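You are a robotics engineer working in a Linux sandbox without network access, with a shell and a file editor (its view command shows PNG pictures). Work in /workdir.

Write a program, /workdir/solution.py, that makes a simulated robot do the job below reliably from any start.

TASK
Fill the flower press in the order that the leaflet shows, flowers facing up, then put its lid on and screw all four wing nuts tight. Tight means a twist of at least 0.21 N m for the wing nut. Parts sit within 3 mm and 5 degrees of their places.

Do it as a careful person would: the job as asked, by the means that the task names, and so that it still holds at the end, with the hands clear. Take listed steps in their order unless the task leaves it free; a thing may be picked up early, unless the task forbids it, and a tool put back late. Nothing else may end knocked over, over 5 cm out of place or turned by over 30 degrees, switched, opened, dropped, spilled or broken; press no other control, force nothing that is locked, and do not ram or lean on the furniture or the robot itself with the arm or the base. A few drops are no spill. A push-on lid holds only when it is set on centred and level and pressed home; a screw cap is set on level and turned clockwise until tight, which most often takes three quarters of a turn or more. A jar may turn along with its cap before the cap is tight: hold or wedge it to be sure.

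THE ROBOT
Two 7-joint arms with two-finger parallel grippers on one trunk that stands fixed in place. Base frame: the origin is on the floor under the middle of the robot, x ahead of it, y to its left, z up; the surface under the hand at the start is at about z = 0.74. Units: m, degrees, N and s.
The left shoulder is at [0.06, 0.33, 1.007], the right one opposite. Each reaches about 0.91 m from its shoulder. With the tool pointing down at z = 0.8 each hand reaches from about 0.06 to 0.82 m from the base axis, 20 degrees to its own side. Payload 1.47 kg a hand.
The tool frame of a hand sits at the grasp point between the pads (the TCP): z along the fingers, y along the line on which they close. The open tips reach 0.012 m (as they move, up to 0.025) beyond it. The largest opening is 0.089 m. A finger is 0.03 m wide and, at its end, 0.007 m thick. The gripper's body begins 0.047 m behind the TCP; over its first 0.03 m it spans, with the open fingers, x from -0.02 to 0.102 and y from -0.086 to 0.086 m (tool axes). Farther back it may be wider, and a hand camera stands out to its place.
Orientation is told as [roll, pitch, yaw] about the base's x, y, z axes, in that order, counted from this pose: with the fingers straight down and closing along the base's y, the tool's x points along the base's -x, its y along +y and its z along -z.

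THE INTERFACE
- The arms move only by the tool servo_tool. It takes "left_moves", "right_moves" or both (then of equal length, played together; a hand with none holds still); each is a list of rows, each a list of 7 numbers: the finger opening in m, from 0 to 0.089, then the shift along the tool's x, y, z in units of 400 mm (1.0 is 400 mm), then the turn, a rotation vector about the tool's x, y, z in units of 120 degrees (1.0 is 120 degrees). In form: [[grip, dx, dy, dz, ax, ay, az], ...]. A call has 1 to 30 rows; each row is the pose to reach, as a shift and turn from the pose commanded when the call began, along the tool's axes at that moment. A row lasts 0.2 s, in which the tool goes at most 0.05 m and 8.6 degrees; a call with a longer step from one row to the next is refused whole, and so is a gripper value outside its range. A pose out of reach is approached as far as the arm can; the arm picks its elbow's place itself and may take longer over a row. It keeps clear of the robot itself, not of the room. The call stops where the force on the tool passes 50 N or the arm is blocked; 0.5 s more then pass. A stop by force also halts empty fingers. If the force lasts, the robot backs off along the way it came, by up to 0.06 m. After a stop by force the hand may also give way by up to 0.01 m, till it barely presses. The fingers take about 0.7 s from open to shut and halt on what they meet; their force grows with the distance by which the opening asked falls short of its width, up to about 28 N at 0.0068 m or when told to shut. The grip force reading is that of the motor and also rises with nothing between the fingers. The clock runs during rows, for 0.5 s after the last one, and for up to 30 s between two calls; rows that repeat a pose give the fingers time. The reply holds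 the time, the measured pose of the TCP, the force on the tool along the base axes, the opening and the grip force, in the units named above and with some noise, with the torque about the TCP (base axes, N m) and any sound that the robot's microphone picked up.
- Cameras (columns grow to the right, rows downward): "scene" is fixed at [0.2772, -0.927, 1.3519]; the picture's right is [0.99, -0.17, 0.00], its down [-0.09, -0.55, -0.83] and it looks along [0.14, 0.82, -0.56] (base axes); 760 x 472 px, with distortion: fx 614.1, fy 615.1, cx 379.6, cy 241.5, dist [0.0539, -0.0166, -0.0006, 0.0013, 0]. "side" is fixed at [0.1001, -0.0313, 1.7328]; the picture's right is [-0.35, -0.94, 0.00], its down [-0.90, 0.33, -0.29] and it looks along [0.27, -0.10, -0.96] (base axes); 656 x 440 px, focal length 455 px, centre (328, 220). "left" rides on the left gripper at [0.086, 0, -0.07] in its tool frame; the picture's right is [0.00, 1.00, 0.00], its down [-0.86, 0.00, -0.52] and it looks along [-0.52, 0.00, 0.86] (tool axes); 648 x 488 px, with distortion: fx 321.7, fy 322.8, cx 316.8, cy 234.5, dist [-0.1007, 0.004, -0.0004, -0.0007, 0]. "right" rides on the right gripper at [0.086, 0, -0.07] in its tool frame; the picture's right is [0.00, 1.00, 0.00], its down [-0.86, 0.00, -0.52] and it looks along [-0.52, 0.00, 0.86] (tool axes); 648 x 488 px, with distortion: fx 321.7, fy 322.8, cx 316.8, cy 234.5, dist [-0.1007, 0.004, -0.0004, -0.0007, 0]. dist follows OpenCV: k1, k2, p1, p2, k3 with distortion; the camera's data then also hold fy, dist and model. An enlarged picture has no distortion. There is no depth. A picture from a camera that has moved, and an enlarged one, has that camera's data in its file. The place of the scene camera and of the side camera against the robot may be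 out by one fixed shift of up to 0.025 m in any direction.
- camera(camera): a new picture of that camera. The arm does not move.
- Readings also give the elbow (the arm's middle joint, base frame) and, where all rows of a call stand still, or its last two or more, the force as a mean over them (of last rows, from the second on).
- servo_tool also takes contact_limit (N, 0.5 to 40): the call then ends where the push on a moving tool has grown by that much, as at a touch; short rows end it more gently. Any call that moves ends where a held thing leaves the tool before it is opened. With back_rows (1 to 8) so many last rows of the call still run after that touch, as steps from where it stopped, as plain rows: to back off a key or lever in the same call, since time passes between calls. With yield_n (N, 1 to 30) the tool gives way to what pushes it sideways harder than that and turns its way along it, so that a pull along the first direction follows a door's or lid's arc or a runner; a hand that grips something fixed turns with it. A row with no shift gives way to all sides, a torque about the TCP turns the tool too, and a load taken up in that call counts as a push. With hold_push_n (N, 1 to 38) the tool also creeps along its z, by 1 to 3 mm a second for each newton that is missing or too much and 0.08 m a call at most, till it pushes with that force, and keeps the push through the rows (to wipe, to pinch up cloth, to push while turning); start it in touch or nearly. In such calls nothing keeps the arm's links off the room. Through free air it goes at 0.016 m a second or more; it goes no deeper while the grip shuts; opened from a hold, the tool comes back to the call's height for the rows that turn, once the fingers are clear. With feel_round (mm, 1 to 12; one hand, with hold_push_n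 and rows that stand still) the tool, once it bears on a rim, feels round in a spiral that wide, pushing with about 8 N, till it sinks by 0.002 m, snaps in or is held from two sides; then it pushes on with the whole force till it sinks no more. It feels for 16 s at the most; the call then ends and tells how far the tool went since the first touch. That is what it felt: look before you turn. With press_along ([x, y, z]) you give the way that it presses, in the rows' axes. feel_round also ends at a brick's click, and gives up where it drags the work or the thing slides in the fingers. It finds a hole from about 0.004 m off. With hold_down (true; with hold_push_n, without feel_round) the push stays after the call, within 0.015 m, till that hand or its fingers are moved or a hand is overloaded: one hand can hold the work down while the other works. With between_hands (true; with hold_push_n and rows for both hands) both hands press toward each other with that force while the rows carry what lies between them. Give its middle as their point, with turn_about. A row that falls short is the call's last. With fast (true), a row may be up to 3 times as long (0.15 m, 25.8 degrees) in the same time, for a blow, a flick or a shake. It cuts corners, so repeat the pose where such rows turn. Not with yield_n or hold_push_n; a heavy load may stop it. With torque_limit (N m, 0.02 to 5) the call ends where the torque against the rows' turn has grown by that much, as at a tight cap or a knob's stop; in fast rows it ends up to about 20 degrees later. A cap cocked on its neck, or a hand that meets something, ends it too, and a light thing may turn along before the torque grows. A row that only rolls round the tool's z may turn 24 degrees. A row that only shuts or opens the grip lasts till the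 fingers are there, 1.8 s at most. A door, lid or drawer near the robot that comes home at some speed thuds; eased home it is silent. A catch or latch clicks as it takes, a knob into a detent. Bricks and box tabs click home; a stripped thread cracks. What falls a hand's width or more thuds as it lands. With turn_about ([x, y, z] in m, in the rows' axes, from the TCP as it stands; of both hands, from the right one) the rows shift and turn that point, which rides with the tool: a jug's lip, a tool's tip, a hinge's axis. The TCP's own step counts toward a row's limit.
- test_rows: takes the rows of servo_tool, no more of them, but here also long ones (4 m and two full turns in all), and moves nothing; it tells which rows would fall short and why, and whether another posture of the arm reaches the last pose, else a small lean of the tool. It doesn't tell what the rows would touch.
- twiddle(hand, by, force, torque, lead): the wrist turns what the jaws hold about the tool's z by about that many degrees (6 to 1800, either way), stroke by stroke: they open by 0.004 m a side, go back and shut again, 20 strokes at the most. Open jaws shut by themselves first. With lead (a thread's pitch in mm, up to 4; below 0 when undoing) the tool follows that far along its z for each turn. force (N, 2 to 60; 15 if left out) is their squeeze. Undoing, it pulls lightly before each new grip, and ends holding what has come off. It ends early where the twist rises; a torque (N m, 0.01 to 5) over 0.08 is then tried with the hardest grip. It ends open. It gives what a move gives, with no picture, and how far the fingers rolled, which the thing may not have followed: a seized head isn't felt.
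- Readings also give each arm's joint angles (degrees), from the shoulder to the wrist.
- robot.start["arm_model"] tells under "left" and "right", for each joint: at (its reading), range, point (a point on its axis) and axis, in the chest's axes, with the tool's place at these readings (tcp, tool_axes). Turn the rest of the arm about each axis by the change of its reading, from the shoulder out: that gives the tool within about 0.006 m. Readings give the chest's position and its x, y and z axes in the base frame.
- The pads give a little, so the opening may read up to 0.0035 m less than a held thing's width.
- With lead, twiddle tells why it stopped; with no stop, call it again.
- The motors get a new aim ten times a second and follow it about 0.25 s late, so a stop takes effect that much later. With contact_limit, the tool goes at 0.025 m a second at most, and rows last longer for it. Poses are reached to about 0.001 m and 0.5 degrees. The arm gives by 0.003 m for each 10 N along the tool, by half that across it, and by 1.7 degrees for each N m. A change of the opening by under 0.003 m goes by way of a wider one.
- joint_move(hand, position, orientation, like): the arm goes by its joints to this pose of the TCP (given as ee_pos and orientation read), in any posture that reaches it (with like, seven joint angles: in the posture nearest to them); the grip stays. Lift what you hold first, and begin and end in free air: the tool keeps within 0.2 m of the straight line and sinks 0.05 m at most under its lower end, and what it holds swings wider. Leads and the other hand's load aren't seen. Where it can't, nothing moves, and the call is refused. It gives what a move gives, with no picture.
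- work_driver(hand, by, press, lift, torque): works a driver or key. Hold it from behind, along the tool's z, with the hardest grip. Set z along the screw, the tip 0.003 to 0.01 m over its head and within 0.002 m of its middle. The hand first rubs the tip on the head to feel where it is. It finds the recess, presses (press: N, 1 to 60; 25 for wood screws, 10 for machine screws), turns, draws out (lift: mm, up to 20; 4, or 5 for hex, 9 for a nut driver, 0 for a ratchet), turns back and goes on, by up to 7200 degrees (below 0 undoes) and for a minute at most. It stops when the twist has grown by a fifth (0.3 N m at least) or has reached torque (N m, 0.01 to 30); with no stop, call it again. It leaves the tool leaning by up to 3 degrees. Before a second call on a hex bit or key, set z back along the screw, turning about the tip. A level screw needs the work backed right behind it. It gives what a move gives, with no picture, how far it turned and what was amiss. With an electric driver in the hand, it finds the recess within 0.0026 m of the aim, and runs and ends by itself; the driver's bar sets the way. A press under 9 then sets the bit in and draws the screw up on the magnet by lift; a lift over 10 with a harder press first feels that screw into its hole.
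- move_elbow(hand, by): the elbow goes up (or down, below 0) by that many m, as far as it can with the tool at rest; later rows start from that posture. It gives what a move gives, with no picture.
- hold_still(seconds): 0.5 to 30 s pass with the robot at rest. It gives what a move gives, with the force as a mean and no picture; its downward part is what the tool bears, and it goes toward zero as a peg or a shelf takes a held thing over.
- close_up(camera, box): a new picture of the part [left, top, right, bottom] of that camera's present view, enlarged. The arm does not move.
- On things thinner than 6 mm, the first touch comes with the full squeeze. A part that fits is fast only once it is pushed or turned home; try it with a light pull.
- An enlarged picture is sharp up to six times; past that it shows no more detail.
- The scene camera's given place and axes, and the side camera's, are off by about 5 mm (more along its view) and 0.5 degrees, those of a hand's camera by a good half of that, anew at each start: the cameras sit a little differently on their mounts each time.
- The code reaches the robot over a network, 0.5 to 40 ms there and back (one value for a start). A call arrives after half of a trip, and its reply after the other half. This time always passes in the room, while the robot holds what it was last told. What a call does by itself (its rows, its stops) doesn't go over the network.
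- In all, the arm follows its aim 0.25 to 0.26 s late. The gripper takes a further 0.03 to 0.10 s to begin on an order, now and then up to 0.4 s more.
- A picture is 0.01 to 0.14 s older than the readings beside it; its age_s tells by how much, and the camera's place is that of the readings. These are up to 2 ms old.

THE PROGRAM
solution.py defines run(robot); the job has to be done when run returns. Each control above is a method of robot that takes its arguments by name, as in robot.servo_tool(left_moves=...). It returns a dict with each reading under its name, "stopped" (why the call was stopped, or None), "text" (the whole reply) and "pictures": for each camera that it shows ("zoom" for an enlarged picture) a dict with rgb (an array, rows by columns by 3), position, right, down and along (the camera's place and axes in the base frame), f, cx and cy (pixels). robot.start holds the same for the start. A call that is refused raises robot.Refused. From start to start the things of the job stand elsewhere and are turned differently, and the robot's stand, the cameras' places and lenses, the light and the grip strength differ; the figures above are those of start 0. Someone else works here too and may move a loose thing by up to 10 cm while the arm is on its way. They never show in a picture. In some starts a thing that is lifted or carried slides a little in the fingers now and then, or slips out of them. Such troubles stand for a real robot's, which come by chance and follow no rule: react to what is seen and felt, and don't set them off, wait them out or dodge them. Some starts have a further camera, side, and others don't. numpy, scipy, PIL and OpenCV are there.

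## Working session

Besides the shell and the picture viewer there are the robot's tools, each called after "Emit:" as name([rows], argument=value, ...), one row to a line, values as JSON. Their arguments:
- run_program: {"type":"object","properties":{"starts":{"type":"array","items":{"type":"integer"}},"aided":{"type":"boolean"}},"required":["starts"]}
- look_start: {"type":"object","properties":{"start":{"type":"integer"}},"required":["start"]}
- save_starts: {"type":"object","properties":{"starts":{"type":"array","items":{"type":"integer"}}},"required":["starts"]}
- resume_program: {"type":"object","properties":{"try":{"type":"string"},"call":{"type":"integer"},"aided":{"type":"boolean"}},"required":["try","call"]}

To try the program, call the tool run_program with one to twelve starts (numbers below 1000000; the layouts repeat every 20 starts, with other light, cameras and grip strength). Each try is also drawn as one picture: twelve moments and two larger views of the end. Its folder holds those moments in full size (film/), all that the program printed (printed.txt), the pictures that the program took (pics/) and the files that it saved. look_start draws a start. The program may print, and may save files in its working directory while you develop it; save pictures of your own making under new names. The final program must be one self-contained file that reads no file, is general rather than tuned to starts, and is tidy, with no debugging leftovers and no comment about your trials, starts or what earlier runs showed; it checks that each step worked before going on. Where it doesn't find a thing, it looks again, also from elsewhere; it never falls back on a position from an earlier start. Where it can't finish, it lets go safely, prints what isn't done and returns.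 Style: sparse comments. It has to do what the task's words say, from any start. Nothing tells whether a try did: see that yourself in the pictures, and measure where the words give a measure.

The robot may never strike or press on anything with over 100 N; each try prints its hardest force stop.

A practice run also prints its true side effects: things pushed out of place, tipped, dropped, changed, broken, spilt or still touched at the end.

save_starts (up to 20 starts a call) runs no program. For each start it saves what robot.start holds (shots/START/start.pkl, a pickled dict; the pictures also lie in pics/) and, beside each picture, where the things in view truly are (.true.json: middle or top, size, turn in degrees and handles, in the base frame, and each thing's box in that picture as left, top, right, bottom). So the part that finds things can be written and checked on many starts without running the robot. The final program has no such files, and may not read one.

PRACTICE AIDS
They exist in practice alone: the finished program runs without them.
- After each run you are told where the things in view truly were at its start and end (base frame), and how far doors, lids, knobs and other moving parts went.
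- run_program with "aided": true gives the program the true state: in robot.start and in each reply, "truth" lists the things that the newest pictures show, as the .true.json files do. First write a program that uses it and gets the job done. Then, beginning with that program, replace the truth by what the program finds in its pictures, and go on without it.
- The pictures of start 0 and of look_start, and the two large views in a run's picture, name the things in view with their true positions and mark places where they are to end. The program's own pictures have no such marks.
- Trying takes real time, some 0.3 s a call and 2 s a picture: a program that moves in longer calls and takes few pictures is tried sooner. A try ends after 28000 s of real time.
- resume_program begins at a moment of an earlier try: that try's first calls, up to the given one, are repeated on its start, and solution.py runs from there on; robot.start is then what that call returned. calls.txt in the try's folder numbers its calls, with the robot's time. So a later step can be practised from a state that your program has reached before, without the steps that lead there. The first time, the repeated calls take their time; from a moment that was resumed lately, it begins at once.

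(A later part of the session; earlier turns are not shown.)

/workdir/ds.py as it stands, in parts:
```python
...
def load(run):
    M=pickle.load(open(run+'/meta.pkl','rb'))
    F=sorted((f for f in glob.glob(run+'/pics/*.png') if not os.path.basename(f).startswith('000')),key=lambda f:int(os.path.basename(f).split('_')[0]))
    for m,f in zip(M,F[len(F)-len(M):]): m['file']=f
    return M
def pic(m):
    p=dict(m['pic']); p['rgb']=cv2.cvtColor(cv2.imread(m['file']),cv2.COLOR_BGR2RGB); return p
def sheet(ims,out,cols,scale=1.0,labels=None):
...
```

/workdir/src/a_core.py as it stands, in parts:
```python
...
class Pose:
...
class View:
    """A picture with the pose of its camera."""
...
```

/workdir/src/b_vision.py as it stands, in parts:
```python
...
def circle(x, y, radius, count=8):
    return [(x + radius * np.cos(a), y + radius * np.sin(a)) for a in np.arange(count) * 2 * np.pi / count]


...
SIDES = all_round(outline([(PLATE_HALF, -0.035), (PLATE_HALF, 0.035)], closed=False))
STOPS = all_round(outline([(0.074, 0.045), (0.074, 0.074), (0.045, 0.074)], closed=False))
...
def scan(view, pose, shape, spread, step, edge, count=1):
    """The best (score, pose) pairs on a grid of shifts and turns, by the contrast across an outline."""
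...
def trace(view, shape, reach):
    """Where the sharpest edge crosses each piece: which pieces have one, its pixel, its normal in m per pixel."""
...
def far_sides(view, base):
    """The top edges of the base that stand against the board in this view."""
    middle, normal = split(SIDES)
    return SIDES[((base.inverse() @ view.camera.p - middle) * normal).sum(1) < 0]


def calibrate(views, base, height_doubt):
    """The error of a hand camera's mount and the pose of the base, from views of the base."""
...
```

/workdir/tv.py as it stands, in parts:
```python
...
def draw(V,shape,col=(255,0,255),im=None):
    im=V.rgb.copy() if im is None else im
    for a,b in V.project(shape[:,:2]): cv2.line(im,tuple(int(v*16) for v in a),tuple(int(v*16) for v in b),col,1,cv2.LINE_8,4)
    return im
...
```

```bash
cd /workdir && sed -n 311,600p src/c_job.py; sed -n 36,48p src/b_vision.py
```

```text
    # The nuts

    def survey(self, back):
        """Note where nuts may be, the likeliest first, and all else that stands on the board."""
        found, clutter = [], []
        for _, area, view in self.overviews(back):
            spots, warm = brass_spots(view, area.slid(0, 0, z=-0.003), (0.172, 0.18))
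            x, y, _ = (self.base.inverse() @ warm).T
            clutter.append(warm[(np.maximum(abs(x), abs(y)) > 0.08) & (x > -0.185), :2])
            for score, spot in spots:
                if np.abs(self.base.inverse() @ spot).max() < 0.07:
                    spot = spot + (view.camera.p - spot) * 0.035 / (view.camera.p - spot)[2]
                found.append((score, spot))
        plain, doubtful, self.clutter = [], [], np.concatenate(clutter)
        for _, spot in sorted(found, key=lambda pair: -pair[0]):
            known = plain + doubtful + [self.bolt(corner) for corner in self.wings]
            if all(np.linalg.norm((spot - other)[:2]) > 0.018 for other in known):
                on_holder = (np.abs(self.holders - spot[:2]) < (0.013, 0.028)).all(1).any()
                (doubtful if on_holder or np.abs(self.base.inverse() @ spot).max() < 0.082 else plain).append(spot)
        self.spots = plain or doubtful[:6]

    def see_nut(self, arm, spot):
        above = self.use(arm).look(spot, spot + 0.26 * Z, 0.04)
        roomy = unit((arm.shoulder + vec(0.42, -0.08 * arm.side, 0) - spot) * (1, 1, 0))
        sides = [rot(Z, turn) @ roomy for turn in (0, 60, -60)]
        sides.sort(key=lambda side: np.abs(self.base.inverse() @ (spot + 0.035 * side))[:2].max() < PLATE_HALF)
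        for side in sides[:2]:
            nut, match = fit_nut([above, arm.look(spot, spot + 0.22 * Z + 0.14 * side, 0.035)], spot)
            if not 0.4 < match < 0.65:
                break
        if match < 0.65:
            raise Trouble("no nut is seen where one was expected")
        if tilt(nut) < 6:
            nut = Pose(nut @ NUT_MIDDLE - NUT_MIDDLE, rot(Z, nut.yaw))
        grounds = arm.base.p[2] + vec(-PLATE - BOARD, -PLATE, self.stack + PLATE)
        gap = min(grounds - (nut @ np.concatenate(NUT))[:, 2].min(), key=abs)
        return nut + gap * (abs(gap) < 0.003) * Z

    def fits(self, arm, tool, opening):
        """Whether the hand reaches this pose without touching anything."""
        if not (arm.reaches(tool) and arm.reaches(tool + 0.05 * Z)):
            return False
        points = tool @ hand_points(opening)
        x, y, z = (arm.base.inverse() @ points).T
        outer, inner = np.maximum(abs(x), abs(y)), np.minimum(abs(x), abs(y))
        heights = [((abs(x + 0.01) < 0.151) & (abs(y) < 0.401), -PLATE),
                   (self.obstacles.query(points[:, :2])[0] < 0.002, 0.008),
                   ((np.abs(points[:, None, :2] - self.holders) < (0.011, 0.025)).all(2).any(1), 0.004),
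                   ((outer < 0.076) & (inner > 0.043), 0),
                   (outer < 0.0685, 0.026),
                   ((abs(x) < 0.011) & (abs(y) < 0.057), 0.042),
                   (np.hypot(abs(x) - BOLT_AT, abs(y) - BOLT_AT) < 0.005, BOLT_HEIGHT + 0.002),
                   (x > 0.155, (x - 0.155) * 1.38 - PLATE - BOARD)]
        heights += [(np.hypot(*(points - self.bolt(corner)).T[:2]) < 0.017, 0.045) for corner in self.wings]
        return (z > -PLATE - BOARD).all() and not any((where & (z < height)).any() for where, height in heights)

    def free_spots(self, near):
        grid = self.base @ np.array([(x, y, -PLATE) for x in np.arange(-0.13, 0.1, 0.02) for y in np.arange(-0.36, 0.37, 0.02)])
        away = np.linalg.norm((grid - self.driver.shoulder)[:, :2], axis=1)
        free = (self.obstacles.query(grid[:, :2])[0] > 0.04) & (np.abs(self.base.inverse() @ grid).max(1) > 0.11)
        return sorted(grid[free & (away > 0.36) & (away < 0.62)], key=lambda spot: np.linalg.norm(spot - near))

    def driver_grips(self, nut):
        """Grips that bring a nut on: (tool pose, opening, attitude to put it down in, or None if it is ready)."""
        if tilt(nut) < 45:
            for off, flip in itertools.product((0, 10, -10), (0, 180)):
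                yield nut @ Pose((0, 0, TIP + 0.0098), down(flip + off)), 0.011, None
            return
        # A lying nut is pinched across its wing tips with the corners of the fingers, and tipped up in the air.
        level = Pose(nut @ WING_TIPS, rot(Z, heading(nut.R[:, 2])))
        wings = level.R[:, 0]
        if -0.3 < wings @ unit((self.driver.shoulder - nut.p) * (1, 1, 0)) < 0.5 and (nut.p + 0.22 * wings)[0] > 0.32:
            R = rot(Y, 55) @ DOWN
            attitude = rot(level.R[:, 1], -min(86, tilt(nut) - 10)) @ nut.R
            yield level @ Pose(-R @ vec(-0.013, 0, TIP - 0.002), R), 0.038, attitude

    def moving_grips(self, arm, nut):
        """Grips that only serve to take a nut to a better place."""
        if tilt(nut) > 45:
            level = Pose(nut @ WING_TIPS, rot(Z, heading(nut.R[:, 2])))
            for lean, shift, flip in itertools.product((0, 15, 25), (0, 0.01, -0.01), (0, 180)):
                tool = level @ Pose((shift, 0, TIP - 0.0025), down(flip))
                yield leaning(tool, level.R[:, 0] * np.sign(-shift or 1), lean), 0.038, nut.R
            return
        leans = [(arm.shoulder - nut.p, lean) for lean in (0, 4, 8, 14, 20, 26)]
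        leans += [(nut.p - self.base.p, lean) for lean in (10, 20)]
        for (off, shift), (toward, lean), flip in itertools.product(
                itertools.product((0, 10, -10, 30, -30), (0, 0.012, -0.012)), leans, (0, 180)):
            tool = nut @ Pose(R=down(flip + off)) @ Pose((shift, 0, -TIP - 0.0108))
            yield leaning(tool, toward, lean), 0.011 if abs(off) < 20 else 0.023, rot(Z, nut.yaw)

    def place_for(self, arm, held, opening, attitude, near):
        """Where to put a held nut down so that the driving hand can go on with it."""
        shape = np.concatenate([*NUT, held.inverse() @ hand_points(opening)]) @ attitude.T
        for spot, turn in itertools.product(self.free_spots(near), (0, 30, -30, 60, -60, 90, -90, 135, -135, 180)):
            place = Pose(spot - shape[:, 2].min() * Z, rot(Z, turn) @ attitude)
            settled = place if tilt(place) > 60 else Pose(spot, rot(Z, place.yaw))
            if (self.fits(arm, place @ held.inverse() + 0.001 * Z, opening)
                    and any(self.fits(self.driver, tool + 0.001 * Z, width) for tool, width, _ in self.driver_grips(settled))):
                return place
        return None

    def nut_plan(self, nut, seer):
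        """An arm, its pose and opening at the nut, and where it puts the nut down (None: on a bolt)."""
        middle = nut @ NUT_MIDDLE
        self.obstacles = KDTree(self.clutter[np.linalg.norm(self.clutter - middle[:2], axis=1) > 0.022])
        ways = [(seer, self.driver_grips(nut))] * (seer is self.driver)
        ways += [(arm, self.moving_grips(arm, nut)) for arm in (seer, self.other(seer))]
        for arm, grips in ways:
            for tool, opening, attitude in grips:
                tried = any(np.allclose(tool.R, other.R, atol=0.1) and np.allclose(tool.p, other.p, atol=0.005)
                            for other in self.tried)
                if not tried and self.fits(arm, tool + 0.0005 * Z, opening):
                    if attitude is None:
                        return arm, tool, opening, None
                    place = self.place_for(arm, pinched_nut(tool, nut), opening, attitude, middle)
                    if place:
                        return arm, tool, opening, place
        raise Trouble("a nut lies where no hand can take it")

    def pick_nut(self, arm, tool, opening, nut):
        self.tried.append(tool)
        self.use(arm).travel(tool + 0.02 * Z, 0.9, opening=opening)
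        arm.move(tool + 0.003 * Z, step=0.005, contact_limit=6)
        arm.settle(tool, 0.0008, 3, step=0.003)
        if tilt(nut) > 105:
            arm.touch(0.002, 1.5)
        arm.grip(0)
        arm.check_grip(*((0.001, 0.005) if tilt(nut) < 45 else (0.024, 0.033)))
        held = pinched_nut(arm.pose, nut)
        self.tried, self.clutter = [], self.obstacles.data
        arm.move(arm.aim + 0.02 * Z, step=0.008)
        return held

    def put_nut(self, arm, held, place, opening):
        arm.travel(place @ held.inverse() + 0.008 * Z, 0.85)
        arm.touch(0.012, 2)
        arm.grip(opening)
        arm.move(arm.aim + 0.03 * Z, step=0.008)
        self.spots.insert(0, place @ NUT_MIDDLE)

    def take_nut(self):
        """Bring a nut upright into the driving hand, by way of a free spot if need be; its pose in the hand and before."""
        if not self.spots:
            self.survey(next(self.survey_offsets))
        for _ in range(8):
            if not self.spots:
                break
            spot = self.spots.pop(0)
            seer = self.driver if self.driver.reaches(Pose(spot + 0.08 * Z, down(180))) else self.nearest(spot)
            nut = self.see_nut(seer, spot)
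            arm, tool, opening, place = self.nut_plan(nut, seer)
            held = self.pick_nut(arm, tool, opening, nut)
            if place is None:
                return held, nut
            self.put_nut(arm, held, place, opening)
        raise Trouble("no further nut could be taken")

    def bolt(self, corner):
        return self.driver.base @ vec(*np.multiply(corner, BOLT_AT), BOLT_HEIGHT)

    def see_bolts(self):
        """Note from above which bolts bear a nut, and how its wings stand."""
        view = self.overhead(self.driver)
        seen = {corner: nut_on_bolt(view, self.driver.base, corner) for corner in CORNERS}
        self.wings = {corner: yaw for corner, yaw in seen.items() if yaw is not None}

    def start_nut(self, held, bolt):
        """Set the held nut on a bolt and turn it; whether the thread has taken it."""
        arm = self.driver
        R = down(heading(bolt - arm.shoulder) + 180 * arm.side + 135)
        above = Pose(bolt + 0.005 * Z - R @ held.p, R)
        arm.travel(above + 0.008 * Z, 0.85)
        arm.settle(above, 0.0006, step=0.004, contact_limit=6)
        if arm.touch(0.013):
            arm.press(4)
            first = arm.pose.p[2]
            arm.press(4, rolling(arm.aim, 260, 0, 14), torque_limit=0.15)
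            if first - arm.pose.p[2] > 0.0004:
                return True
        # A nut that has caught the thread makes a light pull feel the weight of the press.
        low = arm.aim
        arm.move(low + 0.004 * Z, step=0.001)
        arm.wait(1.5)
        caught = arm.force[2] < -1.3
        if caught:
            arm.move(low, step=0.001)
        return caught

    def seat_nut(self, corner):
        self.see_bolts()
        if corner not in self.wings:
            held, origin = self.take_nut()
            if self.start_nut(held, self.bolt(corner)):
                self.leave()
            else:
                self.put_nut(self.driver, held, origin, 0.011)
            self.see_bolts()
        if corner not in self.wings:
            raise Trouble("a nut does not take the thread")

    def nut_grip(self, corner):
        height = TIP + 0.009 - PITCH * self.turned[corner] / 360
        return Pose(self.bolt(corner) + height * Z, down(self.wings[corner]))

    def visit(self, corner):
        """Bring the open fingers down beside the wings of a nut on its bolt."""
        arm = self.use(self.driver)
        if corner not in self.wings:
            self.see_bolts()
        if corner not in self.wings:
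            raise Trouble("a nut is no longer seen on its bolt")
        grip = min((self.nut_grip(corner).slid(0, 0, turn) for turn in (0, 180)),
                   key=lambda grip: abs(arm.twist(grip) - arm.twist(arm.aim, arm.last_joint)) + 360 * (not arm.reaches(grip)))
        arm.travel(grip + 0.008 * Z, grip.p[2] + 0.035, opening=0.03)
        arm.move(grip, step=0.004, contact_limit=6)

    def leave(self):
        self.driver.grip(0.03)
        self.driver.move(self.driver.aim + 0.035 * Z)

    def stroke(self, corner, degrees, opening, torque, rate):
        """Turn a nut by this much at most, with a new grip if the wrist needs one."""
        arm = self.driver
        grip, wound = Pose(self.nut_grip(corner).p, arm.aim.R), -arm.side * arm.last_joint
        steps = [(grip, arm.opening)]
        if wound > 0 and wound + degrees > 110:
            steps = [(arm.aim, 0.048), (grip, 0.048)] + rolling(grip, -180, 0.048, 22.5)
            grip, wound = steps[-1][0], wound - 180
        steps += [(grip, opening)] * (steps[-1][1] != opening) + rolling(grip, min(degrees, 115 - wound), opening, rate)
        arm.play(steps + steps[-1:], torque_limit=torque)
        self.turned[corner] += (grip.yaw - arm.pose.yaw + 20) % 360 - 20
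        self.wings[corner] = arm.pose.yaw
        arm.check_grip(0.001, 0.012)

    def run_down(self, corner, total):
        """Spin a nut down until it has turned this far in all, or bears; a loose grip does not drag the press."""
        self.visit(corner)
        stops = 0
        while self.turned[corner] < total - 10 and stops < 2:
            self.stroke(corner, min(total - self.turned[corner], 180), SLOT, 0.15, RATE)
            stops = stops + 1 if self.driver.stopped else 0
        self.leave()

    def firm_up(self, corner):
        """Turn a nut on in small steps until it resists twice running; whether it did so at once."""
        self.visit(corner)
        twists = []
        while len(twists) < 6 and not (len(twists) > 1 and min(twists[-2:]) > TORQUE):
            self.stroke(corner, 5 if self.twists[corner] > 0.18 else 12, 0, 0.7, 8)
            self.twists[corner] = 1.0 if self.driver.stopped else self.driver.moment[2]
            twists.append(self.twists[corner])
        self.leave()
        return min(twists) > TORQUE

    def tighten(self):
        """Tighten crosswise, a little at a time so that the lid stays level, until a round finds all nuts tight."""
        self.see_bolts()
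        for total, corner in itertools.product((1640, 1750), CORNERS):
            self.retry(self.run_down, corner, total)
        for _ in range(15):
            if all([self.retry(self.firm_up, corner) for corner in CORNERS]):
                return
        raise Trouble("the nuts do not get tight")

    def do(self):
        self.find_press()
        self.driver = self.nearest(self.base.p)
        for arm in self.driver, self.other(self.driver):
            self.gauge(arm)
        order = self.read_order()
        for k, kind in enumerate(order):
            self.add_sheet(kind, order[k:].count(kind))
        self.add_lid()
        for corner in CORNERS:
            self.retry(self.seat_nut, corner, tries=12)
            self.retry(self.run_down, corner, 1440)
        self.tighten()
        for arm in self.arms:
            arm.park()


def run(robot):
    job = Job(robot)
    try:
        job.do()
    except (Trouble, robot.Refused) as trouble:
        print("Not done:", trouble)
        job.let_go()
BAR = outline([(0.009, -0.055), (0.009, 0.055), (-0.009, 0.055), (-0.009, -0.055)], 0.016)
WOOD = vec(1.47, 1, 0.62)
FLOWERS = {"pansy": vec(0, -1, 1), "fern": vec(-1, 1, 0), "marigold": vec(1, 0, -1)}
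FLOWER_CELLS = (0, 0), (44, -104), (44, 0)


def warmth(rgb):
    return (rgb[..., 0] - rgb[..., 2]) / (rgb[..., 0] + rgb[..., 2] + 20)


def wood_edge(inner, outer):
    return np.clip((warmth(inner) - warmth(outer)) / 0.3, -1, 1)
```

```bash
cd /workdir && cat dev/drop.py dev/spy.py dev/hooks.py dev/opts.py build.sh; cat lg.py show.py ds.py tv.py mkcal.py
```

```text
# own practice drops: open the fingers somewhere on the way
def own_drop(job, kind, count, f):
    S = SP[0]; th = CARD if kind == 'card' else BLOTTER
    arm, held = job.take_sheet(kind, count)
    rec = []; arm.play = lambda steps, **k: rec.extend(steps) or True
    job.carry_sheet(arm, held, th); del arm.play
    n = int(round(f * len(rec)))
    if n: arm.play(rec[:n])
    log('DROP', kind, 'f %.2f' % f, fmt(arm.aim @ held))
    arm.grip(0.03); arm.move(arm.aim @ Pose((0, 0, -0.03)), step=0.03); arm.move(arm.aim + 0.1 * Z)
    return arm, (arm.aim @ held).p
def loose(job):
    return [t for t in SP[0].truth if ('card' in t['name'] or 'blotter' in t['name']) and abs(t['centre'][2] - .808) > .002 and not (np.hypot(*(t['centre'] - job.base.p)[:2]) < .004 and t['tilt'] < 2)]
def prologue(job):
    job.find_press(); job.driver = job.nearest(job.base.p)
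    for arm in job.driver, job.other(job.driver): job.gauge(arm)
    return ['card', 'pansy', 'card', 'fern', 'card', 'marigold']
def MAIN(robot):
    job = Job(robot); rng = np.random.default_rng(int(abs(sum(robot.start['left_ee_pos']) * 1e4)))
    order = prologue(job); n = rng.choice([0, 1, 2, 2, 3, 4]); log('N', n)
    for k in range(n): job.add_sheet(order[k], order[k:].count(order[k]))
    for k in n, n + 1:
        arm, p = own_drop(job, order[k], order[k:].count(order[k]), rng.uniform(0, 1))
        robot.tag = 'wide'
        area = arm.base.slid(0, 0.19 * arm.side)
        for back in 0.02, 0.12: arm.look(area.p, area @ vec(-back, 0, 0.42))
        L = [t for t in loose(job) if order[k] in t['name']]
        log('LANDED', [(t['name'], np.round((t['centre'] - job.base.p) * 1000), t['yaw'], t['tilt']) for t in L])
        if L:
            c = vec(*L[0]['centre']); robot.tag = 'near'
            for e in (0, 0, .3), (-.15, .08 * arm.side, .26), (-.08, -.15 * arm.side, .26): arm.look(c, c + e, 0.11)
        robot.tag = ''; arm.park()

# ---- dev spy: wraps Job methods for logging
import traceback, functools
_run = run
SP = [None]
def fmt(v):
    if isinstance(v, Pose): return 'P(%.1f,%.1f,%.1f|%s)' % (*v.p * 1000, ','.join('%.1f' % a for a in turn_of(v.R)))
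    if isinstance(v, Arm): return v.name
    if isinstance(v, View): return 'view'
    if isinstance(v, (tuple, list)): return '(' + ' '.join(map(fmt, v)) + ')'
    if isinstance(v, (float, np.floating)): return '%.4g' % v
    return str(v)
def tline(word, origin=None):
    S = SP[0]
    o = np.zeros(3) if origin is None else origin
    return ' | '.join('%s %d,%d,%d y%d t%d' % (t['name'].split()[0][:4] if 'blot' in t['name'] else t['name'].split()[-1][:4], *np.round((vec(*t['centre']) - o) * 1000), t['yaw'], t['tilt']) for t in S.truth if word(t))
def stack():
    S = SP[0]; b = things(S.truth, 'base')
    if b:
        c = vec(*b[0]['centre']); c[2] = 0.757
        log('   TRUTH', b[0]['centre'], b[0]['yaw'], tline(lambda t: np.hypot(*(vec(*t['centre']) - c)[:2]) < 0.09 and 'board' not in t['name'] and 'base' not in t['name'], c))
DEPTH = [0]
def wrapm(cls, name, after=None, tag=True):
    f = getattr(cls, name) if cls else globals()[name]
    @functools.wraps(f)
    def g(*a, **k):
        S = SP[0]; old = S.tag
        if cls and tag: S.tag = name
        DEPTH[0] += 1
        try: r = f(*a, **k)
        except Trouble as e:
            log('TROUBLE in', name, e, 'q', S.q('left'), S.q('right')); raise
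        finally: S.tag = old; DEPTH[0] -= 1
        log(' ' * DEPTH[0] + '#%d t%.0f' % (S.n, S.last['time']), name, fmt(a[1:] if cls else ()), '->', fmt(r))
        if after: after(*a)
        return r
    setattr(cls, name, g) if cls else globals().__setitem__(name, g)
for n in [n for n in vars(Job) if not n.startswith('_') and callable(getattr(Job, n)) and n not in QUIET]:
    wrapm(Job, n, (lambda *a: stack()) if n in ('see_top', 'see_in_hand', 'see_bolts') else (lambda *a: log('   TRUTH', tline(lambda t: 'nut' in t['name']))) if n == 'see_nut' else (lambda s, *a: log('   spots', np.round(np.array(s.spots)[:, :2] * 1000).astype(int).tolist() if s.spots else [])) if n == 'survey' else None)
def peek(name):
    f = getattr(Job, name)
    def g(s, *a, **k):
        S = SP[0]
        if AIDED[0]:
            old = S.tag; S.tag = 'peek_' + name; arm = a[0] if isinstance(a[0], Arm) else s.driver
            S.camera(camera=arm.name); S.tag = old
            held = [v for v in a if isinstance(v, Pose)]
            if held:
                e = arm.pose @ held[0]; lid = 'lid' in name; p = e @ (vec(0, 0, 0.0035) if lid else NUT_MIDDLE)
                log('   HELD', name, 'yaw %.0f tilt %.0f:' % (e.yaw, tilt(e)), tline(lambda t: ('lid' if lid else 'nut') in t['name'] and np.linalg.norm(t['centre'] - p) < 0.05, p))
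            else: stack()
        return f(s, *a, **k)
    setattr(Job, name, g)
AIDED = [False]
for n in PEEK: peek(n)
_press = Arm.press
def press(s, force, *a, **k):
    z = s.pose.p[2]; f = s.force; _press(s, force, *a, **k); log('     press z %.1f -> %.1f' % (1000 * z, 1000 * s.pose.p[2]), 'xy', s.pose.p[:2], 'F', f, s.force, 'M', s.moment)
Arm.press = press
_stroke = Job.stroke
def stroke(s, *a, **k):
    t0 = s.turned[a[0]]; r = _stroke(s, *a, **k); A = s.driver; log('        stroke %.0f' % (s.turned[a[0]] - t0), np.round(A.pose.p * 1000, 1), 'F', A.force, 'Mz', A.moment[2], 'q7', A.last_joint, 'w %.1f' % (A.width * 1000)); return r
Job.stroke = stroke
for n in LOUD: wrapm(None, n)
_fly, _settle = Arm.fly, Arm.settle
def fly(s, goal, posture):
    _fly(s, goal, posture); log('     fly', s.name, 't%.0f' % SP[0].last['time'], SP[0].q(s.name), 'err %.1f' % (1000 * np.linalg.norm(s.pose.p - goal.p)))
def settle(s, goal, *a, **k):
    n = SP[0].n; _settle(s, goal, *a, **k); log('     settle', SP[0].n - n, np.round((s.pose.p - goal.p) * 1000, 1), SP[0].q(s.name), 'F', s.force)
Arm.fly, Arm.settle = fly, settle
def run(robot):
    t0 = time.time(); S = SP[0] = Spy(robot); AIDED[0] = 'truth' in robot.start
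    try: (MAIN or _run)(S)
    except Exception: log(traceback.format_exc()); print('EXC', traceback.format_exc()[-300:])
    log('END t%.0f real %.0f calls %d' % (S.last['time'], time.time() - t0, S.n))


# ---- dev hooks
import pickle, time
np.set_printoptions(precision=4, suppress=True, linewidth=220)
LOG = open('log.txt', 'w')
def log(*a): print(*a, file=LOG, flush=True)
class Spy:
    def __init__(s, robot):
        s.r = robot; s.start = robot.start; s.Refused = robot.Refused; s.n = 0; s.tag = ''; s.meta = []; s.last = robot.start
        s.truth = robot.start.get('truth', [])
    def __getattr__(s, name):
        f = getattr(s.r, name)
        def call(**kw):
            try: r = f(**kw)
            except s.Refused as e:
                log('REFUSED', name, str(e)[:200]); raise
            s.n += 1; s.last = {**s.last, **r}
            ex = [l for l in r['text'].split('\n') if not l.startswith(('time', 'left_', 'right_', 'chest', 'left joints', 'right joints', 'stopped')) and 'times;' not in l and l]
            if name in ('close_up', 'camera'): ex = []
            if r.get('stopped') or ex: log('  #%d t%.0f' % (s.n, s.last['time']), (r.get('stopped') or '')[:60], str(ex)[:250] if ex else '')
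            if r.get('pictures'):
                s.truth = r.get('truth', [])
                for k, p in r['pictures'].items():
                    s.meta.append(dict(n=s.n, tag=s.tag, key=k, cam=kw.get('camera'), pic={a: b for a, b in p.items() if a != 'rgb'}, reply={a: b for a, b in s.last.items() if a not in ('pictures', 'text', 'arm_model')}, fresh='time' in r))
                pickle.dump(s.meta, open('meta.pkl', 'wb'))
            return r
        return call
    def q(s, n): return np.round(s.last[n + '_joint angles']).astype(int)
def things(truth, word): return [t for t in truth if word in t['name']]
QUIET = ('other', 'do', 'nearest', 'use', 'overviews', 'fits', 'free_spots', 'driver_grips', 'moving_grips', 'place_for', 'retry', 'tilted_place', 'bolt', 'nut_grip', 'hover', 'stroke', 'lower_edge', 'lid_plan', 'visit', 'leave')
LOUD = ('calibrate', 'fit_nut', 'follow_slide')
MAIN = None
PEEK = ('start_nut', 'put_nut')
#!/bin/bash
cd /workdir
if [ "$1" = final ]; then cat src/a_core.py src/b_vision.py src/c_job.py > solution.py
else cat src/a_core.py src/b_vision.py src/c_job.py dev/hooks.py dev/opts.py ${1:+dev/$1.py} dev/spy.py > solution.py; fi
python3 -m pyflakes solution.py 2>/dev/null | head; python3 -c "import ast;ast.parse(open('solution.py').read())"
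import sys,re
# compact view of stroke lines
out=[];cur=[]
for l in open(sys.argv[1]):
    m=re.match(r'\s+stroke (\S+) .*Mz (\S+) q7 (\S+) w (\S+)',l)
    if m: cur.append('%s:%s/%s'%(m[1],m[2],m[4])); continue
    if cur and ('run_down' in l or 'firm_up' in l): l=l.rstrip()+'   '+' '.join(cur)+'\n'; cur=[]
    if re.search(sys.argv[2] if len(sys.argv)>2 else '.',l): print(l.rstrip()[:260])
import sys; from ds import *
run,tags,cols,scale=sys.argv[1],sys.argv[2].split(','),int(sys.argv[3]),float(sys.argv[4])
M=[m for r in run.split(',') for m in load('runs/'+r) if m['tag'] in tags]
if len(sys.argv)>5: M=eval('M[%s]'%sys.argv[5])
sheet([pic(m)['rgb'] for m in M],'v/a.png',cols,scale,['%s %d'%(m['tag'],m['n']) for m in M])
import pickle,glob,cv2,numpy as np,os
def load(run):
    M=pickle.load(open(run+'/meta.pkl','rb'))
    F=sorted((f for f in glob.glob(run+'/pics/*.png') if not os.path.basename(f).startswith('000')),key=lambda f:int(os.path.basename(f).split('_')[0]))
    for m,f in zip(M,F[len(F)-len(M):]): m['file']=f
    return M
def pic(m):
    p=dict(m['pic']); p['rgb']=cv2.cvtColor(cv2.imread(m['file']),cv2.COLOR_BGR2RGB); return p
def sheet(ims,out,cols,scale=1.0,labels=None):
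    o=[]
    for i,im in enumerate(ims):
        im=np.nan_to_num(np.asarray(im,np.float32)).clip(0,255).astype(np.uint8)
        if im.ndim==2: im=cv2.cvtColor(im,cv2.COLOR_GRAY2RGB)
        im=cv2.resize(im,None,fx=scale,fy=scale,interpolation=cv2.INTER_AREA if scale<1 else cv2.INTER_CUBIC)
        if labels: cv2.putText(im,str(labels[i]),(3,14),0,0.45,(255,255,0),1)
        o.append(im)
    H=max(i.shape[0] for i in o); W=max(i.shape[1] for i in o)
    o=[cv2.copyMakeBorder(i,0,H-i.shape[0]+2,0,W-i.shape[1]+2,0) for i in o]
    while len(o)%cols: o.append(np.zeros_like(o[0]))
    cv2.imwrite(out,np.vstack([np.hstack(o[i:i+cols]) for i in range(0,len(o),cols)])[...,::-1])
import sys,time,glob; sys.path.insert(0,'/workdir')
from ds import *
src=open('/workdir/src/a_core.py').read()+open('/workdir/src/b_vision.py').read()
exec(compile(src,'src','exec'))
np.set_printoptions(precision=2,suppress=True,linewidth=200)
RUNS=['/workdir/runs/013_start8']+['/workdir/runs/014_start%d'%s for s in (1,4,5,6,7,12,15,18,19)]
def truth(M):
    T={}
    for m in M:
        for t in m['reply']['truth']: T[(t['name'],tuple(t['centre']))]=t
    return list(T.values())
def base_of(M):
    C=np.array([t for t in truth(M) if 'base' in t['name']][0]['centre']); C[2]=0.757; return C
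def draw(V,shape,col=(255,0,255),im=None):
    im=V.rgb.copy() if im is None else im
    for a,b in V.project(shape[:,:2]): cv2.line(im,tuple(int(v*16) for v in a),tuple(int(v*16) for v in b),col,1,cv2.LINE_8,4)
    return im
CAL=pickle.load(open('/workdir/cal.pkl','rb')) if os.path.exists('/workdir/cal.pkl') else {}
def view(r,m): return View(pic(m),Pose(*CAL[r,m['cam']]))
C2=pickle.load(open('/workdir/cal2.pkl','rb')) if os.path.exists('/workdir/cal2.pkl') else {}
def view(r,m): c=C2[r,m['cam']]; return View(pic(m),Pose(*c[:2]),c[2])
def basep(r,cam='right'): return Pose(*C2[r,cam][3:])
from tv import *
C2=pickle.load(open('cal2.pkl','rb')) if os.path.exists('cal2.pkl') else {}
for r in RUNS+sorted(glob.glob('/workdir/runs/01[78]_*'))+['/workdir/runs/'+a for a in sys.argv[1:]]:
    if (r,'right') in C2: continue
    M=load(r)
    for cam in ('right','left'):
        V=[View(pic(m)) for m in M if m['tag'] in('gauge','cal') and m['cam']==cam][:4]
        try: C=base_of(M[:12])
        except Exception: C=find_base(View(pic([m for m in M if m['tag']=='find_press'][-1]))).p*(1,1,0)+(0,0,.757)
        mount,base=calibrate(V,Pose(C),0.2); C2[r,cam]=(mount.p,mount.R,colour_balance(V,base),base.p,base.R)
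pickle.dump(C2,open('cal2.pkl','wb'))
```

```bash
cd /workdir && for d in runs/026_*; do [ -d $d ] && { echo "== $d"; grep -E "^(N |DROP|LANDED|TROUBLE|END|Trace)" $d/log.txt | cut -c1-260; }; done; cat runs/026_start87/log.txt | cut -c1-220
```

```text
== runs/026_start103
N 2
DROP card f 0.42 P(551.0,23.2,846.4|13.7,-37.0,-1.9)
LANDED [('corrugated card', array([-31., 265.,   9.]), -97.0, 14)]
DROP fern f 0.86 P(564.5,-331.9,842.8|-25.0,0.0,0.2)
Traceback (most recent call last):
END t235 real 364 calls 123
== runs/026_start80
N 0
DROP card f 0.17 P(514.2,110.5,846.5|5.3,-67.0,-1.5)
LANDED [('corrugated card', array([ 45., 332.,   5.]), -56.0, 9)]
DROP pansy f 0.82 P(523.1,-299.6,840.7|-25.0,0.2,0.0)
LANDED [('pansy blotter', array([  56., -145.,    3.]), -84.0, 10)]
END t155 real 255 calls 87
== runs/026_start81
N 1
DROP pansy f 0.70 P(646.1,-143.7,846.7|-14.1,-29.4,-1.0)
LANDED [('pansy blotter', array([ 25., -63.,  21.]), -90.0, 24)]
DROP card f 0.46 P(604.0,163.3,844.2|15.9,-29.5,-0.9)
LANDED [('corrugated card', array([-34., 255.,   9.]), -97.0, 14)]
END t224 real 357 calls 120
== runs/026_start82
N 2
TROUBLE in carry_sheet the right arm did not get through: stopped in row 12 (right hand): the held thing left the tool; the commanded pose is now the measured one q [-26 -18  -1 119   0  79 -58] [-29  51  14  76  38 101 -48]
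TROUBLE in add_sheet the right arm did not get through: stopped in row 12 (right hand): the held thing left the tool; the commanded pose is now the measured one q [-26 -18  -1 119   0  79 -58] [-29  51  14  76  38 101 -48]
Traceback (most recent call last):
END t148 real 247 calls 71
== runs/026_start84
N 2
DROP card f 0.69 P(559.2,78.1,842.1|25.2,0.2,0.4)
LANDED [('corrugated card', array([-23., 241.,   7.]), -95.0, 13)]
DROP fern f 0.55 P(559.5,-367.4,845.5|-16.7,-21.7,-1.2)
LANDED [('fern blotter', array([  -4., -253.,    5.]), -94.0, 0)]
END t256 real 390 calls 135
== runs/026_start85
N 1
DROP pansy f 0.16 P(468.3,-297.8,849.1|-2.3,-74.7,-0.5)
LANDED [('pansy blotter', array([  62., -176.,    7.]), -99.0, 4)]
DROP card f 0.72 P(408.9,78.0,841.8|25.1,-0.0,0.4)
LANDED [('corrugated card', array([-22., 228.,   9.]), -86.0, 13)]
END t210 real 344 calls 113
== runs/026_start86
N 2
DROP card f 0.49 P(504.1,63.5,845.1|15.8,-29.4,-2.0)
LANDED [('corrugated card', array([-26., 257.,   3.]), -89.0, 2)]
DROP fern f 0.99 P(530.5,-188.2,842.8|-25.1,-0.1,0.2)
LANDED [('fern blotter', array([ 1., -7., 21.]), -90.0, 14)]
END t253 real 402 calls 136
== runs/026_start87
TROUBLE in calibrate the base of the press is not seen clearly q [ 41  30  33  79 -44  92 106] [-27 -18  -1 119   0  79 -58]
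TROUBLE in gauge the base of the press is not seen clearly q [ 41  30  33  79 -44  92 106] [-27 -18  -1 119   0  79 -58]
Traceback (most recent call last):
END t74 real 128 calls 35
== runs/026_start89
N 1
DROP pansy f 0.36 P(469.8,-232.1,849.0|-7.5,-51.8,-1.0)
LANDED [('pansy blotter', array([  54., -181.,    2.]), -116.0, 8)]
DROP card f 0.62 P(406.2,136.6,842.5|22.6,-7.3,-0.6)
LANDED [('corrugated card', array([-13., 227.,  11.]), -113.0, 16)]
END t235 real 351 calls 124
== runs/026_start90
N 4
DROP card f 0.43 P(535.5,73.8,847.7|13.4,-37.0,-1.8)
LANDED [('corrugated card', array([-72., 286.,   2.]), -90.0, 9)]
DROP marigold f 0.30 P(530.7,-351.1,849.8|-5.6,-59.3,-1.2)
LANDED [('marigold blotter', array([ -73., -204.,    4.]), -139.0, 10)]
END t393 real 588 calls 207
== runs/026_start91
N 0
DROP card f 0.22 P(665.1,151.9,846.2|6.6,-59.7,-2.2)
LANDED [('corrugated card', array([ 40., 323.,   4.]), -69.0, 10)]
DROP pansy f 0.96 P(629.0,-137.6,840.4|-25.0,-0.0,0.4)
LANDED [('pansy blotter', array([  0., -23.,  22.]), -94.0, 20)]
END t158 real 254 calls 87
== runs/026_start92
N 4
DROP card f 0.91 P(501.5,49.2,843.8|24.9,-0.2,-0.5)
LANDED [('corrugated card', array([-46.,  95.,  21.]), -67.0, 19)]
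DROP marigold f 0.75 P(453.7,-163.4,846.6|-21.9,-7.2,-0.5)
LANDED [('marigold blotter', array([ -66., -153.,    5.]), -86.0, 10)]
END t407 real 630 calls 208
     fly right t10 [-27 -18  -1 119   0  79 -57] err 0.4
     fly left t18 [-25 -18  -3 119  -1  79 -57] err 0.4
#13 t23 find_press () -> None
 #21 t40 calibrate () -> (P(-2.7,1.9,1.8|0.3,0.0,0.1) P(479.2,-35.5,757.2|0.0,0.0,-0.1))
  #23 t47 stopped in row 9 (right hand): the force on the tool changed 
 #24 t48 calibrate () -> (P(-2.7,2.0,1.9|0.3,0.0,0.1) P(479.2,-35.5,757.5|0.0,0.0,-0.0))
#24 t48 gauge (right) -> None
     fly right t59 [-27 -18  -1 119   0  79 -58] err 1.4
TROUBLE in calibrate the base of the press is not seen clearly q [ 41  30  33  79 -44  92 106] [-27 -18  -1 119   0  79 -58]
TROUBLE in gauge the base of the press is not seen clearly q [ 41  30  33  79 -44  92 106] [-27 -18  -1 119   0  79 -58]
Traceback (most recent call last):
  File "solution.py", line 1392, in run
    try: (MAIN or _run)(S)
         ~~~~~~~~~~~~~~^^^
  File "solution.py", line 1307, in MAIN
    order = prologue(job); n = rng.choice([0, 1, 2, 2, 3, 4]); log('N', n)
  File "solution.py", line 1303, in prologue
    for arm in job.driver, job.other(job.driver): job.gauge(arm)
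                                                  ~~~~~~~~~^^^^^
  File "solution.py", line 1349, in g
    try: r = f(*a, **k)
             ~^^^^^^^^^
  File "solution.py", line 750, in gauge
    base = calibrate(views, self.base, 5)[1]
           ~~~~~~~~~^^^^^^^^^^^^^^^^^^^^^
  File "solution.py", line 1349, in g
    try: r = f(*a, **k)
             ~^^^^^^^^^
  File "solution.py", line 487, in calibrate
    raise Trouble("the base of the press is not seen clearly")
<run_path>.Trouble: the base of the press is not seen clearly

END t74 real 128 calls 35
```

```bash
cd /workdir && python3 show.py 026_start87 gauge 4 0.6
```

```text
(no output)
```

View /workdir/v/a.png

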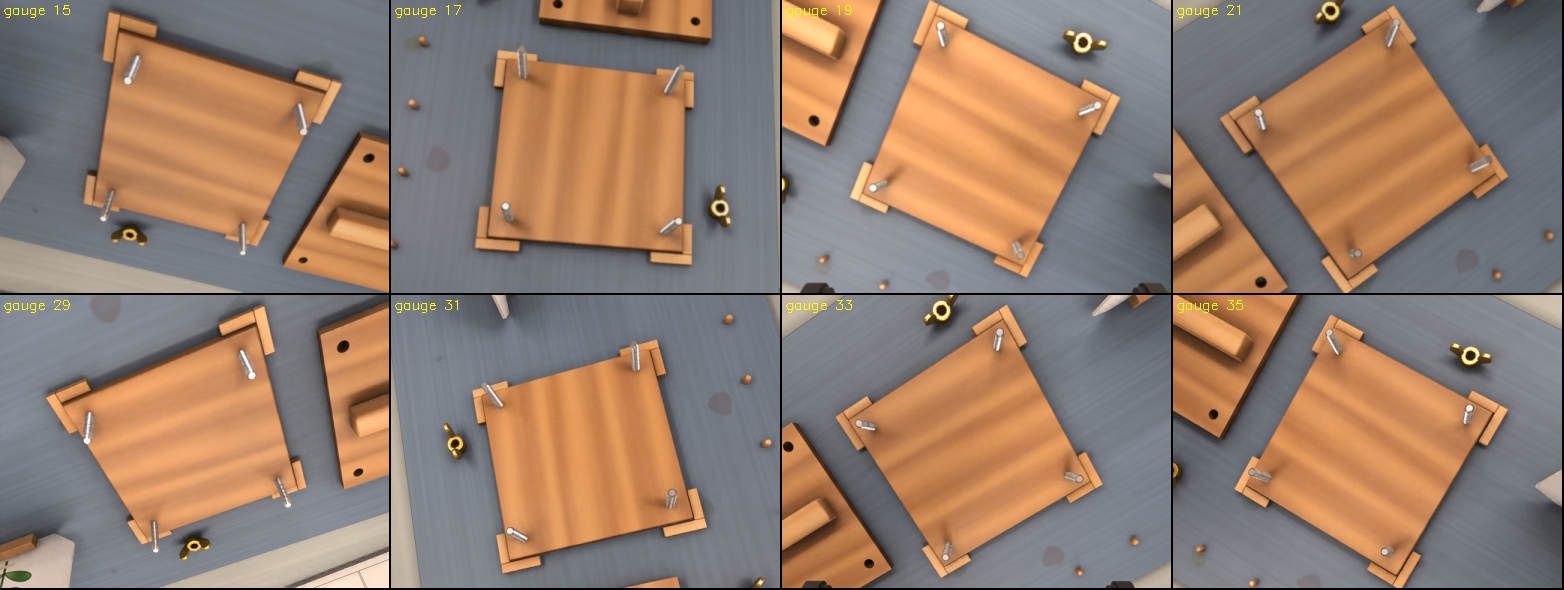

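```bash
cd /workdir && cat > tc1.py <<'E'
from tv import *
r='/workdir/runs/026_start87'; M=load(r)
V=[View(pic(m)) for m in M if m['tag']=='gauge' and m['cam']=='left'][:4]
base=Pose((.4792,-.0355,.7575))
shape = np.concatenate([SIDES, STOPS])
ims=[]
for v in V:
    s,p=scan(v, base, shape, (0.014, 0.014, 4), 0.001, wood_edge)[0]
    sides=far_sides(v,p); seen,px,n=trace(v,p@sides,.003)
    print(s,(p.p-base.p)*1000,p.yaw,len(sides),seen.sum())
    im=draw(v,p@shape)
    for q in px: cv2.circle(im,tuple(int(a) for a in q),2,(0,255,0),-1)
    ims.append(im)
sheet(ims,'v/a.png',2,1)
try: print(calibrate(V,base,5))
except Trouble as e: print(e)
E
python3 tc1.py
```

```text
0.5255751609802246 [ 0. -4.  0.] 0.0 21 14
0.44899222254753113 [5. 2. 0.] 0.0 21 7
0.37481606006622314 [-3.  7.  0.] 0.0 28 21
0.4270593523979187 [-2.  3.  0.] 0.0 21 7
the base of the press is not seen clearly
```

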